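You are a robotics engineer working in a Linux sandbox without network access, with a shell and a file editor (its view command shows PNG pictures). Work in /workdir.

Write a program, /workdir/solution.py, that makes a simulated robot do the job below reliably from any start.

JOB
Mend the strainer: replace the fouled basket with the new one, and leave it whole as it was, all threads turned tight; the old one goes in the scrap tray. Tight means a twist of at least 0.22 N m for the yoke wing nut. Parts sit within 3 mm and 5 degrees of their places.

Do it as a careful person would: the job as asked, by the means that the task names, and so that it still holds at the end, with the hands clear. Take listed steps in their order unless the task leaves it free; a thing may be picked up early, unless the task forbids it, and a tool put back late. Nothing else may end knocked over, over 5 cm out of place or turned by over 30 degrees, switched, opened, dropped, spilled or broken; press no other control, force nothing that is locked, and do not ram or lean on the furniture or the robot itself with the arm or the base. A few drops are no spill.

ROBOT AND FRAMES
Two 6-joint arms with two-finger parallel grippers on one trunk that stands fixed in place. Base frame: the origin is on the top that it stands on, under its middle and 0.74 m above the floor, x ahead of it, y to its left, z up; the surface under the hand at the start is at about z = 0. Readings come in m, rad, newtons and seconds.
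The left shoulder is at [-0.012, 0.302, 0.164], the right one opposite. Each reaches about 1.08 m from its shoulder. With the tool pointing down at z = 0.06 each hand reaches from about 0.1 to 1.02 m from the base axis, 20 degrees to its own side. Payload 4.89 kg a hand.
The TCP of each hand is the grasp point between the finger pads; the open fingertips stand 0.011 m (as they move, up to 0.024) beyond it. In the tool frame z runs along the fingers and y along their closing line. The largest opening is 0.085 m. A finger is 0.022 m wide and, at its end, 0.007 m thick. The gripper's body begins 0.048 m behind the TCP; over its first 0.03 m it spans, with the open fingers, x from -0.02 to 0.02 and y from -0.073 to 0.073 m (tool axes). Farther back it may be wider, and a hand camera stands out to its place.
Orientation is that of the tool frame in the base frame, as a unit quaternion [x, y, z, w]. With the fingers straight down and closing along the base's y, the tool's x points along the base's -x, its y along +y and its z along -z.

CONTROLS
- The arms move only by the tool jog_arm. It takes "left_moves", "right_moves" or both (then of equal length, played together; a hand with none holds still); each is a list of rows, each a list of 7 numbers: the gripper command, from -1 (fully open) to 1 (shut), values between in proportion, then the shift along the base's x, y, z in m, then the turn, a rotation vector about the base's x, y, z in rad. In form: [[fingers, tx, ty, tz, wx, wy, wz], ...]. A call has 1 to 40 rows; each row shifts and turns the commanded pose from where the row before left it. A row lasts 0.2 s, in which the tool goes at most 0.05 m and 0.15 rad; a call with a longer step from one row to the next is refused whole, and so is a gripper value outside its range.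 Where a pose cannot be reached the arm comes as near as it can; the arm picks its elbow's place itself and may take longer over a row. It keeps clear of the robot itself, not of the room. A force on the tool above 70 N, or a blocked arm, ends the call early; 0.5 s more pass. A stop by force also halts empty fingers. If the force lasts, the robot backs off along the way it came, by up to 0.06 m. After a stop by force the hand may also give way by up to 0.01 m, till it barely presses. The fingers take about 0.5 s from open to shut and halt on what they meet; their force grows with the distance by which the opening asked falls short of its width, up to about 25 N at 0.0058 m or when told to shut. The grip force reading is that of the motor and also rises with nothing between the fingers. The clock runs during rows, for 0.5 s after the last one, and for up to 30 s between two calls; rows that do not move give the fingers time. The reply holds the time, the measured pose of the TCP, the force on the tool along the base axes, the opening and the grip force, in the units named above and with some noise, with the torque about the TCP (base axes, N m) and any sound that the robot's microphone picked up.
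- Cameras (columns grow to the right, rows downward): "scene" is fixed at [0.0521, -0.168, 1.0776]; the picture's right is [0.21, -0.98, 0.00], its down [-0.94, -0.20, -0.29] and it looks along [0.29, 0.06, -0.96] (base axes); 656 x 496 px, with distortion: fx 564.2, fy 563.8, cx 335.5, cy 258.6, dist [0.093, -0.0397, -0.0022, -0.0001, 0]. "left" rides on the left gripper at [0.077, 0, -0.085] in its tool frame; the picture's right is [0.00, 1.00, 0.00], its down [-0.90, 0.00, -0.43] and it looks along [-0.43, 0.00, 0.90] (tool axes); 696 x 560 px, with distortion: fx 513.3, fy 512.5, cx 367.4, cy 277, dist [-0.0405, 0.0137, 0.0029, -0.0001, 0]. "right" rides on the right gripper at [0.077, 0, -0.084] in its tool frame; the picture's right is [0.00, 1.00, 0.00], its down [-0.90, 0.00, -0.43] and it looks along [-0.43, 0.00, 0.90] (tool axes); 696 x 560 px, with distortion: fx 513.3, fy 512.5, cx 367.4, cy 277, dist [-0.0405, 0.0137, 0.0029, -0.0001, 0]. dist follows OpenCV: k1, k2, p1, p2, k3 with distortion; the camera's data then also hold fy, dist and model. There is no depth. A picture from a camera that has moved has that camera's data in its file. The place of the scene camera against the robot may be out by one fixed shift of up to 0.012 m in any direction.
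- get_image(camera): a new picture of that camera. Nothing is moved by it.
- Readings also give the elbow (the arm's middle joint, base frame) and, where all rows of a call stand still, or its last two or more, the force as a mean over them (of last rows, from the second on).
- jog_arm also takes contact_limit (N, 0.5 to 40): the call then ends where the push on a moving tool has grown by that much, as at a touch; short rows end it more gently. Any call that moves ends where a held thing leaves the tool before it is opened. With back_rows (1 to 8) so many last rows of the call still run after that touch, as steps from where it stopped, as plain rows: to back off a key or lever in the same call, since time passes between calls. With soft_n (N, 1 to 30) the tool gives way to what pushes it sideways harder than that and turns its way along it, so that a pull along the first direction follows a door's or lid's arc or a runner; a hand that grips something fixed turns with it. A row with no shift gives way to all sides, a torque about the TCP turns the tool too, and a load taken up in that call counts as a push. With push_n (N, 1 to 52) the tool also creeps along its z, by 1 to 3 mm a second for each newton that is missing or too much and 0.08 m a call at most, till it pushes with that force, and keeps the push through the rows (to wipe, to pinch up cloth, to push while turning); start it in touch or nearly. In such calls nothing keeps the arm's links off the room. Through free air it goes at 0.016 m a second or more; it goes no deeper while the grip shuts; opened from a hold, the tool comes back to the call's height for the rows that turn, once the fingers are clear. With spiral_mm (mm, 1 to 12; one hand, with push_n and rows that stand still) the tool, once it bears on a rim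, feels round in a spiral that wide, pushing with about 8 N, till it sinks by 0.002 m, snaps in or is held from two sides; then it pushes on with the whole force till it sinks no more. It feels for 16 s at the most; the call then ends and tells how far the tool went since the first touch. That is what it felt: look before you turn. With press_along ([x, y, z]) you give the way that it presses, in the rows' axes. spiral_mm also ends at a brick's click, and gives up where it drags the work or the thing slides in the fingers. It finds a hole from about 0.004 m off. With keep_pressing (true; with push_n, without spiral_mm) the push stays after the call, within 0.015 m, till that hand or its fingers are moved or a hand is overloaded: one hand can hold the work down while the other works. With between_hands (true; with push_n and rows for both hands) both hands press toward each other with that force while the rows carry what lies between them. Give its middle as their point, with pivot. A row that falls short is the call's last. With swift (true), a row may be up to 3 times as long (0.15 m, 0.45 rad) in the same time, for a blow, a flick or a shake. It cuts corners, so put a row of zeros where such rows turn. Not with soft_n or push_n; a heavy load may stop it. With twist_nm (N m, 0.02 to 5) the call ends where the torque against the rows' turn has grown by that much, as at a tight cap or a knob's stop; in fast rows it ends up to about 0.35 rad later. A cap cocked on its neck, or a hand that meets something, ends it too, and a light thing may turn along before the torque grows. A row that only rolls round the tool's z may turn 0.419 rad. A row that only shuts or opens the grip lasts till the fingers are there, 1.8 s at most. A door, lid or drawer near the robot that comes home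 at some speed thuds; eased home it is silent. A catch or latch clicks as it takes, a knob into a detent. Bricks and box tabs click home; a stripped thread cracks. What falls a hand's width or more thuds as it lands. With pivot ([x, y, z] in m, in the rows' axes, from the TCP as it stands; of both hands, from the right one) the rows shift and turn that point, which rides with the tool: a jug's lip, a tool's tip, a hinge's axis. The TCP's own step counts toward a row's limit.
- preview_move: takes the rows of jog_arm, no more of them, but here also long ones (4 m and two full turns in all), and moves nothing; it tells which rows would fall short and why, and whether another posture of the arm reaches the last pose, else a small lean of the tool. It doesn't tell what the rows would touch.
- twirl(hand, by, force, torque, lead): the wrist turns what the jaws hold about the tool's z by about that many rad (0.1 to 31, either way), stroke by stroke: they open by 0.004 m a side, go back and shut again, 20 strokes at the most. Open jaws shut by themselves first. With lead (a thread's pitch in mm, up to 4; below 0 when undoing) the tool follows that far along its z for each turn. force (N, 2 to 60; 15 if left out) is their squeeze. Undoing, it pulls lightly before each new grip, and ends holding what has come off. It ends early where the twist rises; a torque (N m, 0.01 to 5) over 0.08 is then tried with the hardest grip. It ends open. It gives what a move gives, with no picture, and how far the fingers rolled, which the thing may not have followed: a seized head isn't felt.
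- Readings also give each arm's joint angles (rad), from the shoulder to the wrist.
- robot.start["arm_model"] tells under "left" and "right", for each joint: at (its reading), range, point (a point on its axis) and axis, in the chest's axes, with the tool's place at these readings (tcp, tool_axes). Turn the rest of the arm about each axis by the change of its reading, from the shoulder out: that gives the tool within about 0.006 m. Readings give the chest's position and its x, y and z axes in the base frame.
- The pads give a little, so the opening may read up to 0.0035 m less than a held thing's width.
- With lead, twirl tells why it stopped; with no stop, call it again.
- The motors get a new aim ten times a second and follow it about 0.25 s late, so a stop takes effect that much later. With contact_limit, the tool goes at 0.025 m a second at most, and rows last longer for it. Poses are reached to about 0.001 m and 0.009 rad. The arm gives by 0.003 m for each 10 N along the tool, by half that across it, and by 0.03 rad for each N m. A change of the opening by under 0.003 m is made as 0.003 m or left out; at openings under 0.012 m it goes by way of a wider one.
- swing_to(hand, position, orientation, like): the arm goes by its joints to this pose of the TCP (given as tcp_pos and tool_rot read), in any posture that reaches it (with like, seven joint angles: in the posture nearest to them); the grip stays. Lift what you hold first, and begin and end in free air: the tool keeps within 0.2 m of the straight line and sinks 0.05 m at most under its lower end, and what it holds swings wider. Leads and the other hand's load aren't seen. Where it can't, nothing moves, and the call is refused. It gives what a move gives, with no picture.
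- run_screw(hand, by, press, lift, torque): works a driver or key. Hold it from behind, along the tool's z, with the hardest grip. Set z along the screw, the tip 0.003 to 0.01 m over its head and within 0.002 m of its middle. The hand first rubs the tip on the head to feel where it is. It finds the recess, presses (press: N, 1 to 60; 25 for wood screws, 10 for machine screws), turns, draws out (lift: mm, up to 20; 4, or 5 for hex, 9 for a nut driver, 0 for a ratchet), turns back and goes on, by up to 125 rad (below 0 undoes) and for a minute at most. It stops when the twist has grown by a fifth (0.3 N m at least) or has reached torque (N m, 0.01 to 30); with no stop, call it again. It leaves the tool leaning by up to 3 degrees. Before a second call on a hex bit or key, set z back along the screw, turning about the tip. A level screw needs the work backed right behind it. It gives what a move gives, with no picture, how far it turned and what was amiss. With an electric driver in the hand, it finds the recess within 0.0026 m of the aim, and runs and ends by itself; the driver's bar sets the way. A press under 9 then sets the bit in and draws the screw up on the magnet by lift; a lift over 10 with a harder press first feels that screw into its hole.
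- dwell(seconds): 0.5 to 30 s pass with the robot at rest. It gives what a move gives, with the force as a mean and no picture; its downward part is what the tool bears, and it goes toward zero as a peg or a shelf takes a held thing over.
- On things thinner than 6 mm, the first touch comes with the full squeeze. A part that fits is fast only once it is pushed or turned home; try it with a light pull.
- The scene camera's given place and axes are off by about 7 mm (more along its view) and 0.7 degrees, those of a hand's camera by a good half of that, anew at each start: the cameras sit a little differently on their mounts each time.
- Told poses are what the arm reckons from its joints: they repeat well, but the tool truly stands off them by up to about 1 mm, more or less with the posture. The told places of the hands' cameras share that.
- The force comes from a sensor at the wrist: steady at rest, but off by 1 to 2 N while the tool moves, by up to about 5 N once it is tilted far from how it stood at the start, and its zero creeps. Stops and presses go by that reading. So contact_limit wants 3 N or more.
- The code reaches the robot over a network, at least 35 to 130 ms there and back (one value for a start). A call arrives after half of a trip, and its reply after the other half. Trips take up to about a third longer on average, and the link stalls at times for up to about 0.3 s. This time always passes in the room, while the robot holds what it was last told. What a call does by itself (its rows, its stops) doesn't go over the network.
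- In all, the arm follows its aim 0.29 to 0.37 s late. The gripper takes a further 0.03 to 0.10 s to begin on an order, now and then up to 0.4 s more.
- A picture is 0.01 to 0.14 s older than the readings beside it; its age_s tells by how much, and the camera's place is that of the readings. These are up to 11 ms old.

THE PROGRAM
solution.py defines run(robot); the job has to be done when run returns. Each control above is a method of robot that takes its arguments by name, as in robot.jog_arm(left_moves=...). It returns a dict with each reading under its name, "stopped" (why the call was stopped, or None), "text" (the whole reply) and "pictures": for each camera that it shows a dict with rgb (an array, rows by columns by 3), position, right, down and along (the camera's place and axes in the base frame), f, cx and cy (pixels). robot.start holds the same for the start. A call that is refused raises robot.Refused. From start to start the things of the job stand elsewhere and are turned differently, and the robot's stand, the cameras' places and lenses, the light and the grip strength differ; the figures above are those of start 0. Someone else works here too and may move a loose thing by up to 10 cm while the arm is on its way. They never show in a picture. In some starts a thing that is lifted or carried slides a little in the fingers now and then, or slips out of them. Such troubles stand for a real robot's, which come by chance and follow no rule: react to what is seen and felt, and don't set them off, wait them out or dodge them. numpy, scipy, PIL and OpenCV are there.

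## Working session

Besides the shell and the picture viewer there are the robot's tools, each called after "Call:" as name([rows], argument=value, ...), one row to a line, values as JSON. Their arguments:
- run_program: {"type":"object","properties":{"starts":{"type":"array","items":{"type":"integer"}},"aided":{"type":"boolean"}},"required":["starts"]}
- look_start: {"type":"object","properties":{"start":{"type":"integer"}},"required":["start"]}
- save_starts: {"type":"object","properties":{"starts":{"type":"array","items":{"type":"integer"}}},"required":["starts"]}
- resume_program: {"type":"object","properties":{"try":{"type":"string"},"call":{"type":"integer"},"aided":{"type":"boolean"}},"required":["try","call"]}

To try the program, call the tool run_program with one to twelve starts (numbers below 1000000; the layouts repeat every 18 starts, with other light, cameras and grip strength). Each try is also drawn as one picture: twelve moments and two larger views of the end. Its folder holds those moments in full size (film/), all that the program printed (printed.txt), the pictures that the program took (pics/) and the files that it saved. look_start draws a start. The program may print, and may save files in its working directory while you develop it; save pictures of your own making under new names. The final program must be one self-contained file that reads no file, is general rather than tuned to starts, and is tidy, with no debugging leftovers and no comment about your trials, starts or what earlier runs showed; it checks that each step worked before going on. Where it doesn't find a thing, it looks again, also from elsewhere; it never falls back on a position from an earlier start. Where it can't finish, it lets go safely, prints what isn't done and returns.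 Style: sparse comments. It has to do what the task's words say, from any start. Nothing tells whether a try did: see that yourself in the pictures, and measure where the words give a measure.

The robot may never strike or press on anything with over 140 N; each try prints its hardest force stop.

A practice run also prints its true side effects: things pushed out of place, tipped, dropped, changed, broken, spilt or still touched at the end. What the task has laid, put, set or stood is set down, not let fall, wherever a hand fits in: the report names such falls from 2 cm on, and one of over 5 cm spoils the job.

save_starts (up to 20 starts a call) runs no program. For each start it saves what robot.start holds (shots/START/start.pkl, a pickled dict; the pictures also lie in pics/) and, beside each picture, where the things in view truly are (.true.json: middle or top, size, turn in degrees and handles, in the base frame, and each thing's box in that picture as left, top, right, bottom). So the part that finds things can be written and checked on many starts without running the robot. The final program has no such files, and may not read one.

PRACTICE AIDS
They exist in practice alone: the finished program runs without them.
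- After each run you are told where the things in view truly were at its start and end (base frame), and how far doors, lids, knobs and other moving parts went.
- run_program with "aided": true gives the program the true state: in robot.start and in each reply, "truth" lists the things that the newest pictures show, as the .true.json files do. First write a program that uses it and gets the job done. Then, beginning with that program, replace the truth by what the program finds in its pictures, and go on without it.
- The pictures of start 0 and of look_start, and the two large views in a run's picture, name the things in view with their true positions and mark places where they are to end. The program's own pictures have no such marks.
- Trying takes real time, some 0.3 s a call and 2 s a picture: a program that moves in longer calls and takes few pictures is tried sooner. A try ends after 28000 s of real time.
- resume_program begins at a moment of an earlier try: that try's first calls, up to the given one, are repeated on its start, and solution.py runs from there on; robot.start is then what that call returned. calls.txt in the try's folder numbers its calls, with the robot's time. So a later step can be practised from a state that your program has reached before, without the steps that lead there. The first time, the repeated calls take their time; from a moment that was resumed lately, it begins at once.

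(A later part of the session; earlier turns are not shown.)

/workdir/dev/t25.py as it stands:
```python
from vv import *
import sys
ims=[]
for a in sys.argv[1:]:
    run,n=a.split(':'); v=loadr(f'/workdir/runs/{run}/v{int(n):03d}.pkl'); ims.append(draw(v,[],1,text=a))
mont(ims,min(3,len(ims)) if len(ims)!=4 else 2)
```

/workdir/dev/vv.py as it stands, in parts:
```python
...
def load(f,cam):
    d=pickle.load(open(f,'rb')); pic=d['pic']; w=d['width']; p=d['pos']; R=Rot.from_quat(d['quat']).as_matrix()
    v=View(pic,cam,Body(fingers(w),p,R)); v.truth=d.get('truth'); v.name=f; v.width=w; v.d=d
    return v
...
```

```bash
cd /workdir; sed -n 228,244p runs/031_start158/log.txt | cut -c1-260; sed -n 315,331p runs/031_start158/log.txt | cut -c1-260; ls dev; cat build.py
```

```text
[ 417.9 c160] preview right hand would fall short: row 9, 10, 11, 12, 13, 14 (row 9: the arm would meet the robot's body; short by 0.163 m and 0.0 rad; 
[ 417.9 c161] preview right hand would fall short: row 11, 12, 13, 14, 15, 16 (row 11: the arm would meet the robot's body; short by 0.096 m and 0.0 rad
[ 417.9 c162]   grasp (3, (0, 0, 0.003), 0.001, 0.061, 0.08) [ 277.9 -356.4   52.9] z [-3.   3.7 -8.8] x [ 5.5 -6.8 -4.8] least -3.14
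   163 t424.7 n27 g-0.9 d[ -24.6  -20.2 -167.4] w[ 69.6 -31.3 111.6]  -> p[ 287.7 -369.4   83.7] F[-0.5 -0.7 -1.5] M-0.02 w80.5 j -0.58 -2.88  
[ 424.7 c164] look 34
[ 424.7 c164]   see lid True [ 272.5 -350.    40. ] y16.4 t180.0 s0.48/1276  | err [ 1.5 -1.   0. ] a23 tilt180
   165 t425.9 n2 g-0.9 d[ 0.1 -0.5 -0. ] w[ 0.   0.  -0.4]  -> p[ 288.6 -370.4   83.4] F[-0.4 -0.5 -1.5] M-0.03 w80.5 j -0.59 -2.88  
   166 t428.5 n9 g-0.9 d[-10.6  13.1 -30.6] w[0. 0. 0.] [('contact_limit', 5)] -> p[ 277.8 -356.9   53.2] F[-0.6 -1.  -1.6] M-0.04 w80.5 j -0.57 -2.85  
[ 428.5 c167] look 35
[ 428.5 c167]   see lid True [ 272.5 -349.6   40. ] y16.0 t180.0 s0.52/1456  | err [ 1.5 -0.6  0. ] a23 tilt180
   168 t429.7 n2 g-0.9 d[-0.1  0.4 -0. ] w[-0.  -0.  -0.4]  -> p[ 277.8 -356.3   53.2] F[-0.7 -1.1 -1.5] M-0.02 w80.5 j -0.57 -2.85  
   169 t431.5 n1 g1.0 d[0. 0. 0.] w[0. 0. 0.]  -> p[ 279.  -357.5   57.1] F[ 0.2 -1.5 10.1] M-0.03 w57.7 j -0.57 -2.85  
[ 431.5 c169] >> lift lid
   170 t432.8 n4 g1.0 d[ 0.  0. 12.] w[0. 0. 0.] [('contact_limit', 9)] -> p[ 279.6 -357.7   65.8] F[-3.3 -2.4 29. ] M-0.07 w30.1 j -0.57 -2.85 stopped in row 4 (right hand): the force on the tool changed by as much as was asked; the  
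[ 432.8 c170] !! lift the lid has left the fingers
[ 432.8 c170] >> recover
   171 t434.7 n1 g-0.1 d[0. 0. 0.] w[0. 0. 0.]  -> p[ 279.6 -358.1   66.1] F[-0.6 -0.6 -1.1] M-0.02 w45.5 j -0.57 -2.85  
[ 550.9 c221] preview right hand would fall short: row 7, 8, 9, 10, 11, 12, 13, 14 (row 7: the arm would meet the robot's body; short by 0.018 m and 0.2
[ 550.9 c222] preview right hand would fall short: row 6, 7, 8, 9, 10, 11, 12 (row 6: the arm would meet the robot's body; short by 0.006 m and 0.052 ra
[ 550.9 c223]   grasp (3, (0, 0, 0.003), 0.001, 0.061, 0.08) [ 265.6 -342.5   54.6] z [-1.3  2.1 -9.7] x [ 5.2 -8.2 -2.5] least -3.14
   224 t557.7 n25 g-0.9 d[ -43.   -11.6 -162.5] w[ 47.1 -30.5 112.9]  -> p[ 269.8 -349.1   88.5] F[ 0.  -0.5 -0.8] M0.00 w80.5 j -0.50 -2.65  
[ 557.7 c225] look 50
[ 557.7 c225]   see lid True [ 263.  -338.6   40. ] y98.8 t180.0 s0.47/1146  | err [ 1.  -0.6  0. ] a-75 tilt180
   226 t558.9 n2 g-0.9 d[-0.3 -0.1  0. ] w[-0.  -0.  -0.9]  -> p[ 269.7 -349.2   88.4] F[ 0.  -0.4 -0.1] M0.01 w80.5 j -0.51 -2.63  
   227 t561.4 n9 g-0.9 d[ -4.5   7.3 -33.9] w[0.  0.  0.1] [('contact_limit', 5)] -> p[ 264.9 -342.5   54.6] F[-0.2 -0.1 -0.6] M0.02 w80.5 j -0.49 -2.62  
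[ 561.4 c228] look 51
[ 561.4 c228]   see lid True [ 262.9 -338.7   40. ] y100.8 t180.0 s0.67/1390  | err [ 0.9 -0.7  0. ] a-73 tilt180
   229 t562.7 n2 g-0.9 d[ 0.  -0.1 -0. ] w[-0. -0.  2.]  -> p[ 265.  -342.5   54.6] F[-0.3 -0.3 -1.1] M0.01 w80.5 j -0.48 -2.64  
   230 t564.7 n1 g1.0 d[0. 0. 0.] w[0. 0. 0.]  -> p[ 265.2 -342.7   56.4] F[-1.9  0.6  4.9] M0.01 w58.8 j -0.48 -2.64  
[ 564.7 c230] >> lift lid
   231 t565.9 n3 g1.0 d[0.  0.  9.8] w[0. 0. 0.] [('contact_limit', 9)] -> p[ 267.3 -343.4   65.6] F[-2.8  1.4 19.8] M0.02 w0.0 j -0.48 -2.65 stopped in row 3 (right hand): the force on the tool changed by as much as was asked; the  
[ 565.9 c231] !! lift the lid has left the fingers
[ 565.9 c231] >> recover
   232 t567.5 n1 g0.6 d[0. 0. 0.] w[0. 0. 0.]  -> p[ 267.  -343.4   66. ] F[-0.6 -0.5  0.4] M-0.01 w14.7 j -0.48 -2.65  
D.pkl
base.py
c_job_old1.py
cal.pkl
core.py
crop.py
dims.py
drop_harness.py
fd.py
lay.py
layouts.pkl
lint.py
mont.py
o0
o1
pk.py
sub.py
t1.py
t10.py
t11.py
t12.py
t13.py
t14.py
t15.py
t16.py
t17.py
t18.py
t19.py
t2.py
t20.py
t21.py
t22.py
t23.py
t24.py
t25.py
t26.py
t27.py
t28.py
t29.py
t3.py
t30.py
t31.py
t32.py
t33.py
t4.py
t5.py
t7.py
t8.py
t9.py
v2
v3
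v4
v5
vd.py
vv.py
import sys, base64, zlib, pickle
# build.py final | build.py dev [LAST] [statefile]
src = ''.join(open(f'/workdir/src/{n}.py').read() for n in ('a_vision', 'b_arm', 'c_job'))
if sys.argv[1] == 'dev':
    last = int(sys.argv[2]) if len(sys.argv) > 2 else 99
    first, state = 0, ''
    if len(sys.argv) > 3:
        raw = open(sys.argv[3], 'rb').read(); first = int(sys.argv[3][-5:-3]); state = base64.b64encode(zlib.compress(raw)).decode()
        print('resume at call', pickle.loads(raw)['calls'])
    src += open('/workdir/src/z_dev.py').read() + f'\nFIRST, LAST, STATE = {first}, {last}, {state!r}\n'
    import os
    if os.path.exists('/workdir/src/zz_extra.py'): src += open('/workdir/src/zz_extra.py').read()
open('/workdir/solution.py', 'w').write(src)
compile(src, 'solution.py', 'exec')
```

```bash
cd /workdir; awk '/DROP lid/{f=1} f{print} /== step/{if(f&&++n>=1)exit}' runs/031_start155/log.txt | grep -v "preview\|hunt" | cut -c1-230
```

```text
[ 388.2 c168] DROP lid [ 202.7 -127.8  251.1] from pot 0.03802641483599879
   169 t390.7 n8 g-1.0 d[0. 0. 0.] w[0. 0. 0.]  -> p[ 202.7 -127.9  251. ] F[0.1 0.  0.5] M-0.01 w85.2 j 0.69 -0.63  
[ 390.7 c169] >> recover
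   170 t391.7 n1 g-1.0 d[0. 0. 0.] w[0. 0. 0.]  -> p[ 202.7 -127.9  251. ] F[0.1 0.  0.5] M0.00 w85.2 j 0.69 -0.63  
[ 391.7 c170] >> find lid
   171 t394.7 n12 g-1.0 d[ 34.1 -38.2  89.3] w[-16.4  25.5 -73.2]  -> p[ 236.9 -166.4  340.9] F[0.2 0.4 0.2] M-0.03 w85.2 j 0.37 0.33  
[ 394.7 c172] look 35
[ 394.7 c172]   pot [ 203.  -166.1    0. ] y73.1 t0.0 s0.47/1914  | err [-1.  -0.1 -0. ] a0 tilt0 studs [('[0.1 0.1]', 0.36), ('[ 0.3 -0.1]', 0.31)]
   173 t395.9 n2 g-1.0 d[-0.9 38.4  0.1] w[-0.  -0.  -0.1]  -> p[ 235.7 -127.7  340.8] F[0.6 0.1 0.2] M-0.04 w85.2 j 0.47 0.42  
[ 395.9 c174] look 36
[ 395.9 c174]   see new basket True [363.6 -75.8   0. ] y-55.3 t0.0 s0.46/1102  | err [-2.4 -0.8 -0.6] a-0 tilt0
   175 t424.2 n22 g-1.0 d[-32.3 -38.8 -30.9] w[ 33.7 -25.5 148.4]  -> p[ 203.9 -165.6  309.8] F[0.5 0.4 0.8] M-0.01 w85.2 j 0.58 -2.10  
[ 424.2 c176] look 37
   177 t428.6 n18 g-1.0 d[-0.  -0.1  0.1] w[   0.     0.  -120.2]  -> p[ 203.9 -165.8  310. ] F[ 0.1 -0.1  0.7] M0.00 w85.2 j 0.58 0.00  
[ 428.6 c178] look 38
   179 t432.9 n18 g-1.0 d[-0.  -0.1  0. ] w[   0.     0.  -120.3]  -> p[ 204.2 -165.9  310.1] F[0.1 0.2 1.2] M-0.01 w85.2 j 0.58 2.11  
[ 432.9 c180] look 39
[ 432.9 c180]   inspect [ 204.2 -166.5  137.6] y125.1 t180.0 s0.71/2490  | err [ -0.8  -0.5 -21.4] a52 tilt0
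[ 432.9 c180]   SETTLE lid  [ 204.2 -166.5  137.6] y125.1 t180.0 s0.71/2490  | err [ -0.8  -0.5 -21.4] a52 tilt0
   181 t445.8 n14 g-1.0 d[ 33.7  -0.2 -10.2] w[19.3 25.5 84.4]  -> p[ 237.1 -166.   299.6] F[-0.3  0.6 -0.1] M-0.02 w85.2 j 0.37 0.34  
[ 445.8 c182] look 40
[ 445.8 c182]   see lid True [ 203.9 -166.2  137.6] y125.1 t180.0 s0.76/500  | err [ -1.1  -0.2 -21.4] a52 tilt0
[ 445.8 c182] >> seize lid
[ 445.8 c183]   grasp (3, (0, 0, 0.003), 0.001, 0.061, 0.08) [ 203.9 -166.2  152.8] z [  0.   0. -10.] x [-2.2  9.8  0. ] least -3.14
   184 t450.0 n16 g-0.9 d[ -33.5    0.2 -111.9] w[-17.2 -25.5 -74.7]  -> p[ 203.4 -165.6  187.8] F[0.3 0.2 1.2] M0.01 w80.4 j 0.58 1.92  
[ 450.0 c185] look 41
[ 450.0 c185]   see lid True [ 204.3 -166.7  137.6] y124.5 t180.0 s0.54/1096  | err [ -0.7  -0.7 -21.4] a51 tilt0
   186 t451.2 n2 g-0.9 d[ 0.5 -0.6 -0. ] w[-0.  -0.  -0.8]  -> p[ 204.7 -165.8  187.9] F[0.2 0.2 0.7] M0.00 w80.4 j 0.58 1.94  
   187 t453.6 n9 g-0.9 d[ -0.1  -0.1 -35.1] w[-0. -0. -0.] [('contact_limit', 5)] -> p[ 204.5 -166.1  153.3] F[0.6 0.  0.9] M0.00 w80.4 j 0.58 1.94  
[ 453.6 c188] look 42
[ 453.6 c188]   see lid True [ 204.4 -166.4  137.6] y124.4 t180.0 s0.45/1268  | err [ -0.6  -0.4 -21.4] a51 tilt0
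   189 t454.9 n2 g-0.9 d[ 0.1  0.2 -0. ] w[-0.  -0.  -0.1]  -> p[ 204.5 -166.1  153.2] F[0.5 0.3 1.4] M0.00 w80.4 j 0.58 1.94  
   190 t456.8 n1 g1.0 d[0. 0. 0.] w[0. 0. 0.]  -> p[ 204.3 -166.2  153.4] F[ 0.1 -0.1  1.9] M-0.02 w48.0 j 0.58 1.94  
[ 456.8 c190] !! seize the fingers missed the lid
[ 456.8 c190] >> recover
   191 t457.8 n1 g-0.5 d[0. 0. 0.] w[0. 0. 0.]  -> p[ 204.3 -166.1  153.3] F[0.4 0.1 1.3] M0.00 w63.6 j 0.58 1.94  
   192 t460.7 n11 g-0.5 d[-0.   0.2 40.3] w[0.1 0.1 0.1] [('contact_limit', 12)] -> p[ 204.7 -166.1  193.3] F[ 0.6 -0.5  0.3] M-0.02 w63.6 j 0.57 1.94  
[ 460.7 c192] >> find lid
   193 t464.3 n15 g-1.0 d[ 31.9   0.  147.7] w[17.3 25.4 75.4]  -> p[ 236.8 -166.2  341.7] F[0.3 0.2 0.1] M-0.04 w85.2 j 0.37 0.34  
[ 464.3 c194] look 43
[ 464.3 c194]   pot [ 202.8 -166.     0. ] y73.2 t0.0 s0.47/1908  | err [-1.2  0.  -0. ] a0 tilt0 studs [('[ 0.3 -0. ]', 0.31), ('[0.3 0. ]', 0.31)]
   195 t465.6 n2 g0.6 d[ 1.3 -0.3 -0.3] w[-0.  -0.  -0.1]  -> p[ 237.8 -166.3  341.2] F[0.4 0.2 0.2] M-0.04 w15.2 j 0.37 0.34  
[ 465.6 c196] look 44
[ 465.6 c196]   see new basket False [363.6 -75.8   0. ] y-55.3 t0.0 s0.46/1102  | err [-2.4 -0.8 -0.6] a-0 tilt0
   197 t495.8 n22 g-1.0 d[-33.9  -0.1 -31.1] w[ 33.5 -25.5 148.5]  -> p[ 203.9 -166.2  310.2] F[0.7 0.  1.4] M-0.01 w85.2 j 0.58 -2.10  
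[ 495.8 c198] look 45
   199 t500.2 n18 g-1.0 d[-0.  -0.  -0.1] w[   0.     0.  -120.3]  -> p[ 204.  -166.2  309.8] F[ 0.7 -0.4  1. ] M-0.01 w85.2 j 0.58 -0.01  
[ 500.2 c200] look 46
   201 t504.5 n18 g-1.0 d[-0.  -0.   0.1] w[   0.     0.  -120.4]  -> p[ 204.1 -166.3  309.7] F[ 0.9 -0.4  1. ] M0.00 w85.2 j 0.58 2.10  
[ 504.5 c202] look 47
[ 504.5 c202]   inspect [ 203.9 -166.6  137.6] y-25.8 t180.0 s0.74/2454  | err [ -1.1  -0.6 -21.4] a81 tilt0
[ 504.5 c202]   SETTLE lid  [ 203.9 -166.6  137.6] y-25.8 t180.0 s0.74/2454  | err [ -1.1  -0.6 -21.4] a81 tilt0
   203 t517.8 n14 g-1.0 d[ 33.4  -0.2 -10. ] w[19.3 25.5 84.3]  -> p[ 237.2 -166.2  299.9] F[-0.1  0.3  0.5] M-0.04 w85.2 j 0.37 0.34  
[ 517.8 c204] look 48
[ 517.8 c204]   see lid True [ 203.9 -166.5  137.6] y-25.6 t180.0 s0.77/499  | err [ -1.1  -0.5 -21.4] a81 tilt0
[ 517.8 c204] >> seize lid
[ 517.8 c205]   grasp (3, (0, 0, 0.003), 0.001, 0.061, 0.08) [ 203.9 -166.5  152.8] z [  0.  -0. -10.] x [-7.4 -6.7  0. ] least -3.14
   206 t521.1 n11 g-0.9 d[ -33.3    0.1 -112.1] w[  9.  -25.5  40.6]  -> p[ 203.7 -166.2  188. ] F[0.8 0.  1.7] M0.00 w80.4 j 0.58 -0.16  
[ 521.1 c207] look 49
[ 521.1 c207]   see lid True [ 204.  -166.4  137.6] y-26.6 t180.0 s0.56/1096  | err [ -1.   -0.4 -21.4] a80 tilt0
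   208 t522.3 n2 g-0.9 d[ 0.1 -0.  -0.1] w[ 0.  -0.  -1.1]  -> p[ 203.7 -166.2  188. ] F[ 0.4 -0.2  1.4] M-0.01 w80.4 j 0.58 -0.14  
   209 t524.7 n9 g-0.9 d[  0.   -0.  -35.1] w[ 0.  -0.  -0.1] [('contact_limit', 5)] -> p[ 204.  -166.2  152.2] F[ 0.7 -0.2  1.2] M0.01 w80.4 j 0.58 -0.14  
[ 524.7 c210] look 50
[ 524.7 c210]   see lid True [ 204.  -166.   137.6] y-26.3 t180.0 s0.41/1261  | err [ -1.    0.  -21.4] a81 tilt0
   211 t528.8 n2 g-0.9 d[-0.   0.4  0. ] w[ 0.  -0.   0.3]  -> p[ 204.  -166.2  152.3] F[ 0.5 -0.1  1.1] M0.00 w80.4 j 0.58 -0.14  
   212 t530.6 n1 g1.0 d[0. 0. 0.] w[0. 0. 0.]  -> p[ 203.7 -166.1  153.1] F[0.5 0.2 1.7] M-0.20 w48.0 j 0.58 -0.14  
[ 530.6 c212] !! seize the fingers missed the lid
[ 530.6 c212] >> recover
   213 t531.7 n1 g-0.5 d[0. 0. 0.] w[0. 0. 0.]  -> p[ 203.7 -166.1  153.1] F[0.7 0.1 1.1] M0.01 w63.6 j 0.58 -0.14  
   214 t534.6 n11 g-0.5 d[-0.5  0.  40.6] w[-0.2 -0.2 -0.1] [('contact_limit', 12)] -> p[ 203.5 -166.2  193.5] F[ 0.7  0.  -0.1] M-0.02 w63.6 j 0.58 -0.14  
[ 534.6 c214] >> find lid
   215 t537.3 n10 g-1.0 d[ 32.5  -0.  147.9] w[ -8.6  25.6 -39.9]  -> p[ 236.4 -166.2  341.5] F[ 0.5  0.1 -0.2] M-0.05 w85.2 j 0.37 0.34  
[ 537.3 c216] look 51
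[ 537.3 c216]   pot [ 202.8 -166.2    0. ] y73.1 t0.0 s0.48/1908  | err [-1.2 -0.2 -0. ] a0 tilt0 studs [('[0.3 0.1]', 0.36), ('[ 0.4 -0. ]', 0.35)]
   217 t538.5 n2 g-1.0 d[ 1.2  0.  -0.2] w[-0. -0.  0.]  -> p[ 238.  -166.4  341.3] F[0.7 0.2 0. ] M-0.05 w85.2 j 0.37 0.34  
[ 538.5 c218] look 52
[ 538.5 c218]   see new basket True [363.5 -75.9   0. ] y-54.9 t0.0 s0.50/1111  | err [-2.5 -0.9 -0.6] a0 tilt0
   219 t572.2 n22 g-1.0 d[-34.3   0.1 -31.2] w[ 33.5 -25.5 148.7]  -> p[ 203.7 -165.7  310.4] F[0.7 0.1 0.4] M0.00 w85.2 j 0.58 -2.10  
[ 572.2 c220] look 53
   221 t576.6 n18 g-1.0 d[-0.1 -0.  -0.2] w[   0.    -0.  -120.3]  -> p[ 203.2 -165.7  310. ] F[0.6 0.1 0.6] M-0.01 w85.2 j 0.58 0.00  
[ 576.6 c222] look 54
   223 t580.9 n18 g-1.0 d[-0. -0.  0.] w[  -0.    -0.  -120.3]  -> p[ 203.2 -165.8  310. ] F[ 0.6 -0.3  0.7] M-0.01 w85.2 j 0.58 2.09  
[ 580.9 c224] look 55
[ 580.9 c224]   inspect [ 203.5 -166.2  119.1] y-38.8 t0.4 s0.61/5108  | err [-0.6 -0.1  0.1] a68 tilt0
[ 580.9 c224]   SETTLE lid seated [ 203.5 -166.2  119.2] y-38.8 t0.4 s0.00/0  | err [-0.6 -0.1  0.2] a68 tilt0
[ 580.9 c224] >> seize lid
[ 580.9 c225]   grasp (1, (0, 0, 0.03), 0.01, 0.048, 0.07) [ 203.4 -166.   160.8] z [ -0.  -0. -10.] x [-7.8  6.3  0. ] least -3.14
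   226 t593.5 n10 g-0.6 d[   0.3   -0.1 -100. ] w[ 0. -0. 48.]  -> p[ 202.4 -166.6  210. ] F[ 0.7 -0.2  1.6] M0.00 w70.4 j 0.58 1.26  
[ 593.5 c227] look 56
[ 593.5 c227]   pot [ 203.6 -166.     0. ] y73.2 t0.0 s0.51/2766  | err [-0.4  0.  -0. ] a0 tilt0 studs [('[0.3 0.1]', 0.48), ('[0. 0.]', 0.0)]
[ 593.5 c227]   see lid True [ 203.8 -166.2  119.2] y-38.7 t0.4 s0.54/2046  | err [-0.3 -0.1  0.2] a68 tilt0
   228 t594.8 n2 g-0.6 d[ 0.4  0.1 -0. ] w[0.  0.  0.2]  -> p[ 203.8 -165.8  210.3] F[ 1.1 -0.3  1.5] M0.00 w70.4 j 0.58 1.26  
   229 t598.1 n13 g-0.6 d[ -0.   -0.  -49.3] w[0.  0.  0.1] [('contact_limit', 5)] -> p[ 203.9 -165.8  161.1] F[ 0.4 -0.4  0.8] M0.01 w70.4 j 0.58 1.26  
[ 598.1 c230] look 57
[ 598.1 c230]   pot [ 203.6 -166.     0. ] y73.2 t0.0 s0.50/3020  | err [-0.4  0.  -0. ] a0 tilt0 studs [('[0.7 0.1]', 0.66), ('[0. 0.]', 0.0)]
[ 598.1 c230]   see lid True [ 203.8 -166.3  119.2] y-38.7 t0.4 s0.47/2237  | err [-0.3 -0.3  0.2] a68 tilt0
   231 t599.3 n2 g-0.6 d[-0.  -0.1 -0. ] w[ 0.  0. -0.]  -> p[ 203.9 -165.8  161.2] F[ 0.5 -0.3  0.8] M0.00 w70.4 j 0.58 1.26  
   232 t601.0 n1 g1.0 d[0. 0. 0.] w[0. 0. 0.]  -> p[ 203.9 -165.7  161.5] F[ 0.3 -0.6  3.3] M0.00 w47.6 j 0.58 1.26  
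[ 601.0 c232] >> lift lid
   233 t602.5 n4 g1.0 d[ 0.   0.  14.5] w[0. 0. 0.] [('contact_limit', 9)] -> p[ 203.2 -166.   175.3] F[ 1.  -0.2 -2.9] M-0.02 w47.6 j 0.58 1.26  
[ 602.5 c234]   place [195. 100.   0.] y51.5 t0.0 s0.00/0 room 0.08 lean 0 least -3.14
   235 t608.2 n21 g1.0 d[ -8.7 266.2  74.5] w[-0.1  0.5 90.1]  -> p[194.6 100.2 249.4] F[ 0.9 -0.7 -2.8] M-0.01 w47.6 j 1.06 0.17  
[ 608.2 c236] look 58
[ 608.2 c236]   held [194.9 100.5 207.4] y51.2 t0.3 s0.00/0 rel [-0.7 -0.  42. ] [-0.1 -0.7  0. ]  | err [-0.1 -0.6  0.4] a68 tilt1
[ 608.2 c236] >> set_down
   237 t610.1 n5 g1.0 d[  -0.1   -0.2 -157.7] w[-0.3  0.2  0.1]  -> p[195.   99.7  92.7] F[ 0.7 -0.2 -2.2] M0.00 w47.6 j 1.06 0.16  
[ 610.1 c238] look 59
[ 610.1 c238]   held [194.7  99.9  50.7] y51.7 t0.2 s0.00/0 rel [-0.3  0.3 42. ] [-0.  -0.7  0. ]  | err [-0.3 -0.2 -0.3] a69 tilt1
   239 t611.8 n5 g1.0 d[  0.5   0.1 -38.3] w[-0.   0.1 -0.1]  -> p[195.  100.3  53.7] F[ 0.9 -0.1 -2.7] M0.00 w47.6 j 1.06 0.16  
   240 t613.5 n5 g1.0 d[  0.    0.  -16.8] w[0. 0. 0.] [('contact_limit', 3.5)] -> p[195.1 100.6  42.4] F[ 0.8  0.2 -1.6] M0.00 w47.6 j 1.06 0.16 stopped in row 5 (right hand): the force on the tool changed by as much as was asked
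[ 613.5 c240] >> let_go
   241 t614.6 n1 g-0.6 d[0. 0. 0.] w[0. 0. 0.]  -> p[195.1 100.6  42.5] F[0.7 0.1 0.5] M-0.01 w70.4 j 1.06 0.16  
   242 t615.6 n2 g-0.6 d[ 0.3  0.3 35. ] w[0. 0. 0.]  -> p[196.1 100.   77.7] F[1.3 0.4 0.2] M0.00 w70.4 j 1.06 0.16  
[ 615.6 c243] look 60
[ 615.6 c243]   see lid True [194.8 100.3   0. ] y51.5 t0.0 s0.57/2119  | err [-0.2 -0.7  0. ] a68 tilt0
[ 615.6 c243] == step 6 scrap fouled basket
```

```bash
cd /workdir; cat runs/031_start160/printed.txt; grep -n "SETTLE\|!!\|== step\|DROP\|grasp\|place\|inspect" runs/031_start160/log.txt | cut -c1-200 | sed -n 1,75p; cat dev/drop_harness.py
```

```text
remove: dropped
scrap: dropped
scrap: the fouled basket is not to be found
scrap: the fouled basket is not to be found
scrap: the fouled basket is not to be found
scrap: the fouled basket is not to be found
scrap: the fouled basket is not to be found
scrap: the fouled basket is not to be found
scrap: the fouled basket is not to be found
scrap: the fouled basket is not where it was
scrap: the fouled basket is not to be found
install: the arm fell short
install: the arm fell short
install: the new basket is not seen in the fingers
install: the new basket is not seen in the fingers
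install: the new basket is not seen in the fingers
install: the pot is not in sight
install: the pot is not in sight
install: the pot is not in sight
install: the pot is not in sight
install: the pot is not in sight
Not done: put on the new basket; put on the lid; put on the yoke; put on the wing nut; put on the wing nut; tighten the wing nut; tighten the wing nut; check that the fouled basket is in the tray
remove: the new basket did not stay where it was put
remove: the new basket is not where it was
4:[   8.7 c2] == step 1 survey
29:[  53.2 c18] == step 2 remove wing nut
32:[  53.2 c19]   grasp (1, (0, 0, 0.006), 0.004, 0.018, 0.056) [298.1 -49.5 197.5] z [  0.   0. -10.] x [1.1 9.9 0. ] least -3.14
72:[ 149.9 c54]   place [ 145. -145.    0.] y-126.6 t0.0 s0.00/0 room 0.065984495 lean 0 least -3.14
87:[ 160.9 c63] == step 3 remove wing nut
90:[ 160.9 c64]   grasp (1, (0, 0, 0.006), 0.004, 0.018, 0.056) [ 285.2 -165.2  197.5] z [  0.   0. -10.] x [1.1 9.9 0. ] least -3.14
130:[ 252.7 c99]   place [ 320. -440.    0.] y-156.2 t0.0 s0.00/0 room 0.07590699 lean 0 least -3.14
145:[ 264.6 c108] == step 4 remove yoke
147:[ 264.6 c109]   grasp (1, (0, 0, 0.006), 0.004, 0.022, 0.045) [ 291.3 -107.4  185.3] z [  0.   0. -10.] x [-1.1 -9.9  0. ] least -3.14
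161:[ 278.1 c118]   place [ 420. -490.    0.] y23.7 t0.0 s0.00/0 room 0.11795349 lean 0 least -3.14
176:[ 289.6 c127] == step 5 remove lid
178:[ 289.6 c128]   grasp (1, (0, 0, 0.03), 0.01, 0.048, 0.07) [ 291.4 -107.5  160.6] z [  0.   0. -10.] x [-1.2 -9.9  0. ] least -3.14
192:[ 302.8 c137]   place [ 260. -600.    0.] y-66.6 t0.0 s0.00/0 room 0.16196898 lean 0 least -3.14
194:[ 308.3 c138] DROP lid [ 290.5 -486.3  251.6] from pot 0.3791216258389068
212:[ 335.9 c150]   inspect [ 387.9 -440.7   -0.9] y103.4 t0.7 s0.56/4449  | err [ 0.8  0.5 -0.9] a-31 tilt0
213:[ 335.9 c150]   SETTLE lid  [ 387.9 -440.7    0.4] y103.4 t0.7 s0.00/0  | err [0.8 0.5 0.4] a-31 tilt0
214:[ 335.9 c150] == step 6 scrap fouled basket
216:[ 335.9 c151]   grasp (1, (0, 0, 0.109), 0.01, 0.008, 0.03) [ 291.3 -107.1  147.5] z [  0.   0. -10.] x [-1.1 -9.9  0. ] least -3.14
230:[ 365.3 c160]   place [278.2 136.2   4. ] y50.2 t0.0 s0.00/0 room 0.0 lean 0 least -3.14
232:[ 367.4 c161] DROP fouled basket [287.6 -26.9 334.3] from pot 0.08060357764607057
250:[ 419.1 c173]   inspect [ 287.  -121.1    0. ] y0.0 t0.0 s0.00/0  | err [  26.    -3.1 -103.7] a-86 tilt47
257:[ 448.3 c179]   inspect [ 306.7 -105.3  135.1] y-91.3 t91.8 s0.16/4353  | err [-14.5  10.5 -30.9] a3 tilt47
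264:[ 488.0 c185]   inspect [ 245.5 -118.9  163.4] y77.0 t125.0 s0.21/3630  | err [ 31.8  13.4 -35.2] a-9 tilt47
275:[ 556.5 c193]   inspect [323.4 -92.2 154.2] y114.2 t90.1 s0.12/4696  | err [ 7.3  1.3 -9.9] a28 tilt47
290:[ 666.4 c203]   inspect [302.7 -76.1  88.7] y-71.0 t30.0 s0.09/5122  | err [ 30.2  69.8 -23. ] a23 tilt47
297:[ 699.4 c209]   inspect [299.8   4.5 127.6] y-3.3 t89.2 s0.11/4024  | err [ 35.3  62.2 -35.5] a-89 tilt47
308:[ 764.3 c217]   inspect [ 277.9 -126.2  157.8] y171.9 t90.0 s0.09/5460  | err [  8.4 -67.9  -6.2] a86 tilt47
315:[ 804.7 c223]   inspect [ 308.1 -128.8   94.4] y131.4 t0.3 s0.11/4869  | err [ 47.  -10.5  -9.3] a45 tilt47
326:[ 873.3 c231]   inspect [ 298.4 -828.2   21.5] y-109.6 t90.0 s0.22/2241 
333:[ 902.3 c237]   inspect [ 297.8 -829.9   30.5] y-109.4 t90.0 s0.24/2043 
340:[ 931.6 c243]   inspect [ 280.5 -766.    54.3] y-60.4 t90.0 s0.16/2557 
347:[ 961.1 c249]   inspect [ 377.  -448.     1.4] y0.0 t0.0 s0.00/0 
362:[1056.4 c259]   inspect [305.2  -7.3 138.1] y-7.0 t93.3 s0.13/4448  | err [ 37.2  50.8 -29.4] a87 tilt47
369:[1098.0 c265]   inspect [269.  -13.9 212.5] y-14.0 t125.2 s0.10/4522  | err [22.9 57.1 13.7] a80 tilt47
380:[1175.1 c273]   inspect [337.9 -71.7   0. ] y0.0 t0.0 s0.00/0  | err [  76.9   46.3 -103.7] a-86 tilt47
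387:[1204.5 c279]   inspect [330.3   5.4 128.1] y170.4 t86.7 s0.14/4041  | err [ 61.9  63.6 -32.4] a84 tilt47
398:[1274.0 c287]   inspect [ 364.1 -780.4   66. ] y62.2 t92.6 s0.09/2884 
405:[1304.5 c293]   inspect [ 541.2 -756.8    0. ] y0.0 t0.0 s0.00/0 
412:[1333.3 c299]   inspect [ 463.9 -749.9   54.6] y-89.7 t90.1 s0.09/1998 
413:[1333.3 c299] !! find the fouled basket is not to be found
431:[1402.0 c311]   inspect [ 247.2 -124.2  163.4] y83.5 t125.0 s0.21/3570  | err [ 31.6  13.4 -35.2] a-3 tilt47
438:[1442.8 c317]   inspect [ 357.5 -120.3   28.1] y-98.2 t93.4 s0.15/1604  | err [  36.8    6.3 -139.5] a-4 tilt47
445:[1473.1 c323]   inspect [ 298.4 -103.7   10.4] y0.0 t0.0 s0.00/0  | err [ 37.4  14.3 -93.3] a-86 tilt47
452:[1504.2 c329]   inspect [ 286.6 -126.6   96.9] y-95.3 t27.8 s0.16/6099  | err [ -2.4  -6.2 -13.7] a-1 tilt47
463:[1576.8 c337]   inspect [ 353.4 -127.3  182.8] y-90.8 t92.1 s0.08/5344  | err [32.1 -8.  16.5] a3 tilt47
478:[1686.5 c347]   inspect [291.   -5.5 127.8] y0.0 t0.0 s0.00/0  | err [ 30.  112.5  24.2] a-86 tilt47
489:[1750.3 c355]   inspect [ 279.7 -126.   148.5] y173.4 t90.0 s0.09/5299  | err [ 11.8 -68.  -15.5] a87 tilt47
496:[1786.0 c361]   inspect [ 247.8 -120.2  173.7] y-95.5 t90.0 s0.18/4185  | err [46.9 -7.9  9.7] a-1 tilt47
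507:[1853.0 c369]   inspect [ 284.3 -765.    77.6] y-175.5 t92.6 s0.10/2155 
514:[1881.3 c375]   inspect [ 280.7 -766.9   63.1] y-105.5 t90.0 s0.17/2572 
525:[1945.2 c383]   inspect [ 197.8 -155.3  254.1] y84.3 t125.0 s0.09/5220  | err [-18.1 -17.1  55.4] a-2 tilt47
536:[2023.0 c391]   inspect [ 306.4 -107.9  109. ] y-58.3 t30.0 s0.10/5117  | err [29.5 35.7 -2.7] a36 tilt47
547:[2090.5 c399]   inspect [374.7 -56.6  50.7] y-96.6 t90.0 s0.13/3126  | err [  53.8   68.4 -113.3] a-3 tilt47
554:[2120.8 c405]   inspect [ 354.8 -117.3  169. ] y173.6 t90.0 s0.13/5119  | err [100.6  60.6   5. ] a88 tilt47
565:[2188.8 c413]   inspect [ 507.3 -770.3    0. ] y0.0 t0.0 s0.00/0 
566:[2188.8 c413] !! find the fouled basket is not to be found
584:[2253.0 c425]   inspect [ 287.7 -121.1    0. ] y0.0 t0.0 s0.00/0  | err [  26.7   -3.1 -103.7] a-86 tilt47
591:[2279.0 c431]   inspect [329.5 -72.6  55.2] y-44.4 t30.0 s0.13/5888  | err [ 47.4  23.8 -56.6] a50 tilt47
598:[2308.1 c437]   inspect [ 307.3 -105.9  136.7] y-137.3 t92.6 s0.17/4324  | err [-14.   10.6 -30. ] a-43 tilt47
605:[2347.4 c443]   inspect [ 249.8 -120.4  171.4] y77.9 t127.6 s0.18/3926  | err [ 34.2  12.6 -29.4] a-8 tilt47
616:[2416.6 c451]   inspect [317.  -84.8 160.9] y-61.1 t87.1 s0.11/4909  | err [ 3.5  3.5 -0. ] a33 tilt47
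631:[2526.5 c461]   inspect [281.6 -66.5 179.6] y132.9 t125.0 s0.07/4109  | err [ 35.3  98.7 -19. ] a47 tilt47
642:[2589.2 c469]   inspect [ 350.7 -197.2  135.5] y82.1 t88.3 s0.08/4515  | err [ 29.8 -72.2 -26.6] a-4 tilt47
649:[2619.5 c475]   inspect [ 276.4 -128.2   98.3] y116.2 t2.1 s0.12/5034  | err [ 13.2 -10.   -5.4] a30 tilt47
660:[2685.2 c483]   inspect [ 283.7 -766.1   74.9] y-107.0 t94.2 s0.10/2238 
667:[2713.1 c489]   inspect [ 316.  -855.8   37.6] y-89.8 t90.0 s0.18/641 
674:[2740.9 c495]   inspect [ 279.9 -768.1   60.6] y-105.3 t90.0 s0.18/2615 
681:[2770.4 c501]   inspect [ 377.7 -447.7    1. ] y0.0 t0.0 s0.00/0 
696:[2864.1 c511]   inspect [305.   -6.9 139.7] y-6.9 t94.1 s0.12/4506  | err [ 37.   51.3 -28.5] a87 tilt47
707:[2931.2 c519]   inspect [336.7 -83.4   0. ] y0.0 t0.0 s0.00/0  | err [  75.7   34.6 -103.7] a-86 tilt47
714:[2961.7 c525]   inspect [330.8   6.4 131.3] y173.0 t90.0 s0.13/3647  | err [ 62.5  64.5 -32.7] a87 tilt47
725:[3027.1 c533]   inspect [ 368.5 -785.6   70.2] y61.3 t90.0 s0.16/2764 
732:[3058.9 c539]   inspect [ 586.3 -747.    26.8] y-60.1 t90.0 s0.19/1857 
739:[3087.4 c545]   inspect [ 463.7 -751.6   59.2] y-92.0 t88.2 s0.11/1996 
740:[3087.4 c545] !! find the fouled basket is not to be found

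_rng = np.random.default_rng()
_send = Arm.send
DROPS = 2
def _dropsend(self, rows, **o):
    job = _J['job']; part = job.held
    if 'plan' not in _J: _J['plan'] = [int(x) for x in _rng.choice(STEPS, DROPS, replace=False)]; L('PLAN', _J['plan'])
    if part and _J['step'] in _J['plan'] and self is job.arm and not o and job.held_squarely():
        if 'budget' not in _J: _J['budget'] = _rng.uniform(0.02, 0.42)
        for k, row in enumerate(rows):
            _J['budget'] -= norm(np.array(row[1:4]))
            if _J['budget'] < 0:
                del _J['budget']; _J['plan'].remove(_J['step'])
                self.grip = 1 - 2 * (part.grip.width + 0.012) / 0.085
                tail = (rows[k + 1:] + [self.row()] * 3)[:3]
                _send(self, rows[:k + 1] + [[self.grip, *r[1:]] for r in tail])
                L('DROP', part.name, self.p * 1000, 'from pot', norm((self.p - job.pot.p)[:2]))
                _send(self, [self.open_to(0.085)] * 8)
                return 'dropped'
    return _send(self, rows, **o)
Arm.send = _dropsend
STEPS = [2, 3, 4, 5, 6, 7, 8, 9, 10, 11]
```

```bash
cd /workdir; sed -n 232,266p runs/031_start160/log.txt | grep -v "^   [0-9]" | cut -c1-220; cat dev/vv.py; cat runs/031_start161/printed.txt; grep -n "SETTLE\|!!\|== step\|DROP\|grasp\|place" runs/031_start161/log.txt | cut -c1-200 | sed -n 14,50p
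```

```text
[ 367.4 c161] DROP fouled basket [287.6 -26.9 334.3] from pot 0.08060357764607057
[ 370.1 c162] >> recover
[ 370.9 c163] >> find fouled basket
[ 374.0 c165] look 33
[ 374.0 c165]   pot [ 290.9 -106.8    0. ] y83.5 t0.0 s0.49/1963  | err [-0.1  1.2 -0. ] a0 tilt0 studs [('[ 0.2 -0.1]', 0.39), ('[ 0.2 -0.1]', 0.42)]
[ 375.4 c167] look 34
[ 375.4 c167]   see new basket False [ 365.1 -332.4    0. ] y-34.9 t0.0 s0.48/597  | err [-0.9  0.6 -0.7] a1 tilt0
[ 375.4 c167]   hunt [('[ 287.  -121.1   21.7]', 90, 0.37), ('[ 284.5 -121.9   23.2]', 90, 0.34), ('[ 256.4 -123.   152.2]', 90, 0.26)]
[ 410.4 c169] look 35
[ 414.8 c171] look 36
[ 419.1 c173] look 37
[ 419.1 c173]   inspect [ 287.  -121.1    0. ] y0.0 t0.0 s0.00/0  | err [  26.    -3.1 -103.7] a-86 tilt47
[ 439.6 c175] look 38
[ 443.9 c177] look 39
[ 448.3 c179] look 40
[ 448.3 c179]   inspect [ 306.7 -105.3  135.1] y-91.3 t91.8 s0.16/4353  | err [-14.5  10.5 -30.9] a3 tilt47
[ 479.4 c181] look 41
[ 483.7 c183] look 42
[ 488.0 c185] look 43
[ 488.0 c185]   inspect [ 245.5 -118.9  163.4] y77.0 t125.0 s0.21/3630  | err [ 31.8  13.4 -35.2] a-9 tilt47
[ 512.7 c187] look 44
import sys, pickle, json, glob, time
sys.path.insert(0,'/workdir/src')
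from a_vision import *
from PIL import Image, ImageDraw
np.set_printoptions(precision=4,suppress=True,linewidth=200)
MP=np.r_[.003,.003,.006,[.006]*3]
def load(f,cam):
    d=pickle.load(open(f,'rb')); pic=d['pic']; w=d['width']; p=d['pos']; R=Rot.from_quat(d['quat']).as_matrix()
    v=View(pic,cam,Body(fingers(w),p,R)); v.truth=d.get('truth'); v.name=f; v.width=w; v.d=d
    return v
def draw(v,bodies,sc=1,crop=None,text=None):
    im=cv2.resize(v.rgb,None,fx=sc,fy=sc,interpolation=cv2.INTER_CUBIC); allp=[]
    for b in bodies:
        e=v.edges(b,[v.hand,*bodies]); _,px,n,l=(x[v.inside(e[1])] for x in e)
        if len(px)<1: continue
        o,s=v.match(px,n,1.0); allp.append(px)
        for p,q in zip(px,s):
            x,y=np.round((p+0.5)*sc-0.5).astype(int); k=2 if sc>2 else 1
            im[y:y+k,x:x+k]=(0,255,0) if q>0.3 else (255,0,255)
    im=Image.fromarray(im)
    if crop is not None:
        if len(crop)==2:
            c=np.vstack(allp) if allp else v.size[None]/2; crop=(*((c.min(0)+c.max(0))/2),*crop)
        x,y,w,h=crop
        im=im.crop((int((x-w/2)*sc),int((y-h/2)*sc),int((x-w/2)*sc)+int(w*sc),int((y-h/2)*sc)+int(h*sc)))
    if text: ImageDraw.Draw(im).text((3,3),text,fill=(255,255,0))
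    return im
def mont(ims,cols,out='/workdir/pics/a.png'):
    w=max(i.width for i in ims); h=max(i.height for i in ims)
    m=Image.new('RGB',(w*min(cols,len(ims)),h*((len(ims)+cols-1)//cols)))
    for k,i in enumerate(ims): m.paste(i,((k%cols)*w,(k//cols)*h))
    m.save(out)
def truths(vs):
    T={}
    for v in vs:
        for t in v.truth:
            if 'centre' in t: T[t['name']]=t
    return T
def loadr(f):
    cam=Camera(); v=load(f,cam); cam.error=v.d['error'].copy(); cam.table=v.d['table']; cam.bias=v.d.get('bias',np.zeros(3)); return v
remove: dropped
remove: the wing nut does not stand upright yet
scrap: dropped
scrap: the fouled basket is not to be found
scrap: the fouled basket is not to be found
scrap: the fouled basket is not to be found
scrap: the fouled basket is not to be found
scrap: the fouled basket is not to be found
scrap: the fouled basket is not to be found
scrap: the fouled basket is not to be found
scrap: the fouled basket is out of reach
scrap: the fouled basket is not seen in the tray yet
install: dropped
235:[ 421.8 c179]   place [ 160. -175.    0.] y39.3 t0.0 s0.00/0 room 0.072906986 lean 0 least -0.38
250:[ 434.7 c188] == step 4 remove yoke
252:[ 434.7 c189]   grasp (1, (0, 0, 0.006), 0.004, 0.022, 0.045) [ 310.3 -120.   185.3] z [  0.   0. -10.] x [-6.4  7.7  0. ] least -0.38
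266:[ 449.5 c198]   place [200.  30.   0.] y39.8 t0.0 s0.00/0 room 0.071937986 lean 0 least -0.38
281:[ 462.7 c207] == step 5 remove lid
283:[ 462.7 c208]   grasp (1, (0, 0, 0.03), 0.01, 0.048, 0.07) [ 310.  -119.8  160.6] z [  0.   0. -10.] x [-6.4  7.7  0. ] least -0.38
297:[ 477.8 c217]   place [ 335. -345.    0.] y-50.6 t0.0 s0.00/0 room 0.099999994 lean 0 least -0.38
312:[ 489.9 c226] == step 6 scrap fouled basket
314:[ 489.9 c227]   grasp (1, (0, 0, 0.109), 0.01, 0.008, 0.03) [ 310.4 -119.8  147.5] z [  0.   0. -10.] x [-6.4  7.7  0. ] least -0.38
328:[ 508.5 c236]   place [384.6 154.5   4. ] y40.6 t0.0 s0.00/0 room 0.0 lean 0 least -0.38
330:[ 512.2 c237] DROP fouled basket [368.1  92.  335.2] from pot 0.21967716556758066
434:[1082.7 c309] !! find the fouled basket is not to be found
544:[1727.4 c386] !! find the fouled basket is not to be found
654:[2335.0 c463] !! find the fouled basket is not to be found
764:[2978.0 c540] !! find the fouled basket is not to be found
881:[3641.4 c623] !! find the fouled basket is not to be found
1012:[4380.6 c718] !! find the fouled basket is not to be found
1122:[4994.4 c795] !! find the fouled basket is not to be found
1195:[5383.8 c846]   SETTLE fouled basket  [ 570.8 -351.3   28.8] y8.2 t90.0 s0.00/0 
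1206:[5409.9 c852] !! choose_grasp the fouled basket is out of reach
1207:[5409.9 c852] !! seize the fouled basket is out of reach
1250:[5598.7 c883]   SETTLE fouled basket  [361.3  79.1  57.3] y16.5 t106.6 s0.00/0  | err [ 2.2 -1.1  0.1] a-0 tilt109
1261:[5621.2 c890]   grasp (3, (0, 0, 0.07), 0.008, 0.057, 0.08) [365.4 148.   48.2] z [-3.8 -2.  -9. ] x [-0.2 -9.7  2.3] least -0.38
1274:[5655.3 c900]   place [419.4 134.4  36.8] y60.5 t91.7 s0.00/0 room 0.0 lean 22 least -0.38
1289:[5675.1 c910] == step 7 install new basket
1296:[5682.3 c915]   grasp (1, (0, 0, 0.109), 0.01, 0.008, 0.03) [ 204.3 -305.9  123. ] z [-2.3 -0.8 -9.7] x [-9.2 -3.2  2.5] least -0.38
1322:[5712.2 c932] == step 8 install lid
1327:[5716.2 c935]   grasp (1, (0, 0, 0.03), 0.01, 0.048, 0.07) [ 333.9 -345.7   41.6] z [ -0.  -0. -10.] x [-6.4  7.7  0. ] least -3.14
1341:[5731.6 c945] DROP lid [ 334.7 -345.4  250.8] from pot 0.22678913270043882
1343:[5734.6 c946] !! fit dropped
1360:[5774.7 c957]   SETTLE lid  [ 368.4 -344.3    0.2] y116.2 t0.4 s0.00/0  | err [ 0.3 -0.3  0.2] a-15 tilt0
1365:[5785.9 c960]   grasp (1, (0, 0, 0.03), 0.01, 0.048, 0.07) [ 367.9 -344.6   41.9] z [  0.1   0.  -10. ] x [-4.4  9.   0. ] least -3.14
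1390:[5814.5 c976] == step 9 install yoke
1395:[5820.1 c979]   grasp (1, (0, 0, 0.006), 0.004, 0.022, 0.045) [199.9  29.2  26.3] z [  0.  -0. -10.] x [-7.6 -6.5  0. ] least -3.14
1420:[5845.7 c995] == step 10 install wing nut
1425:[5849.2 c998]   grasp (1, (0, 0, 0.006), 0.004, 0.018, 0.056) [ 159.6 -175.4   26.5] z [ -0.   0. -10.] x [-7.7 -6.3  0. ] least -3.14
1452:[5873.4 c1015]   grasp (1, (0, 0, 0.006), 0.004, 0.018, 0.056) [273.  -74.9 205.5] z [  0.   0. -10.] x [ 8.9 -4.6  0. ] least -3.14
```

```bash
cd /workdir; sed -n 330,380p runs/031_start161/log.txt | grep -v "^   [0-9]" | cut -c1-220; sed -n 1225,1252p runs/031_start161/log.txt | grep -v "^   [0-9]" | cut -c1-220; cd dev; python3 - <<'E'
import pickle
d=pickle.load(open('/workdir/runs/031_start160/v036.pkl','rb'))
print([t for t in d['truth'] if 'basket' in t['name']])
E
python3 t25.py 031_start160:34 031_start160:35 031_start160:36 031_start160:37 031_start160:38 031_start160:39; nproc
```

```text
[ 512.2 c237] DROP fouled basket [368.1  92.  335.2] from pot 0.21967716556758066
[ 514.9 c238] >> recover
[ 515.9 c239] >> find fouled basket
[ 518.5 c241] look 47
[ 518.5 c241]   pot [ 309.7 -120.     0. ] y-50.4 t0.0 s0.69/1939  | err [ 0.7 -0.  -0. ] a-0 tilt0 studs [('[ 0.2 -0. ]', 0.38), ('[ 0.1 -0. ]', 0.49)]
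[ 520.8 c243] look 48
[ 520.8 c243]   see new basket False [ 200.9 -308.6    0. ] y18.9 t0.0 s0.21/39  | err [ 0.9 -1.6 -0.7] a-0 tilt0
[ 520.8 c243]   hunt [('[360.5 137.1  47.1]', 125, 0.35), ('[358.4 133.2  32.4]', 90, 0.26), ('[359.2 133.2  30.2]', 90, 0.26)]
[ 556.5 c245] look 49
[ 561.0 c247] look 50
[ 565.5 c249] look 51
[ 565.5 c249]   inspect [359.4  84.4  70. ] y170.5 t121.3 s0.26/3591  | err [ 1.2 -2.  -1.4] a-27 tilt109
[ 584.3 c251] look 52
[ 584.3 c251]   see new basket True [ 201.  -306.1    0. ] y19.3 t0.0 s0.56/1100  | err [ 1.   0.9 -0.7] a0 tilt0
[ 584.3 c251]   hunt [('[ 309.4 -119.1  228.1]', 0, 0.26), ('[357.2 108.1  61.6]', 30, 0.23), ('[356.5  85.8  68. ]', 30, 0.21)]
[ 619.5 c253] look 53
[ 624.0 c255] look 54
[ 628.6 c257] look 55
[ 628.6 c257]   inspect [ 309.4 -119.1  167.8] y0.0 t0.0 s0.00/0 
[ 664.4 c259] look 56
[ 668.9 c261] look 57
[ 673.4 c263] look 58
[ 673.4 c263]   inspect [358.3  85.3  66.8] y146.7 t120.4 s0.29/3247  | err [ 0.3 -0.7 -3.8] a-50 tilt109
[ 696.7 c265] look 59
[ 701.4 c267] look 60
[ 705.9 c269] look 61
[ 705.9 c269]   inspect [ 314.8 -116.7   26.7] y0.0 t0.0 s0.00/0 
[ 722.7 c271] look 62
[ 722.7 c271]   see new basket True [ 200.9 -305.7    0. ] y19.2 t0.0 s0.55/1106  | err [ 0.9  1.3 -0.7] a0 tilt0
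[ 722.7 c271]   hunt [('[ 297.6 -119.4  228.6]', 0, 0.28), ('[358.1 120.1  45.9]', 125, 0.32), ('[354.5 107.4  66.8]', 30, 0.22)]
[ 758.0 c273] look 63
[5485.5 c865] look 355
[5490.0 c867] look 356
[5494.5 c869] look 357
[5494.5 c869]   inspect [ 365.  -140.4   12.3] y0.0 t0.0 s0.00/0 
[5511.4 c871] look 358
[5511.4 c871]   see new basket True [ 201.  -306.1    0. ] y19.4 t0.0 s0.54/1100  | err [ 1.   0.9 -0.7] a0 tilt0
[5511.4 c871]   hunt [('[ 309.  -119.2  228.1]', 0, 0.25), ('[358.3 114.2  45.1]', 125, 0.31), ('[ 333.8 -128.6  193.6]', 30, 0.2)]
[5546.7 c873] look 359
[5551.2 c875] look 360
[5555.7 c877] look 361
[5555.7 c877]   inspect [ 309.  -119.2  167.7] y0.0 t0.0 s0.00/0 
[5589.7 c879] look 362
[5594.2 c881] look 363
[5598.7 c883] look 364
[5598.7 c883]   inspect [361.3  79.1  54.9] y16.5 t106.6 s0.35/3196  | err [ 2.2 -1.1 -2.3] a-0 tilt109
[5598.7 c883]   SETTLE fouled basket  [361.3  79.1  57.3] y16.5 t106.6 s0.00/0  | err [ 2.2 -1.1  0.1] a-0 tilt109
[5614.0 c885] look 365
[{'name': 'new basket', 'centre': [0.366, -0.333, 0.061], 'size': [0.058, 0.058, 0.121], 'yaw': 144.0, 'tilt': 0, 'foot_top_z': [0.0, 0.121]}, {'name': 'fouled basket', 'centre': [0.261, -0.118, 0.164], 'size': [0.058, 0.058, 0.121], 'yaw': -94.0, 'tilt': 47, 'foot_top_z': [0.093, 0.234]}]
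2
```

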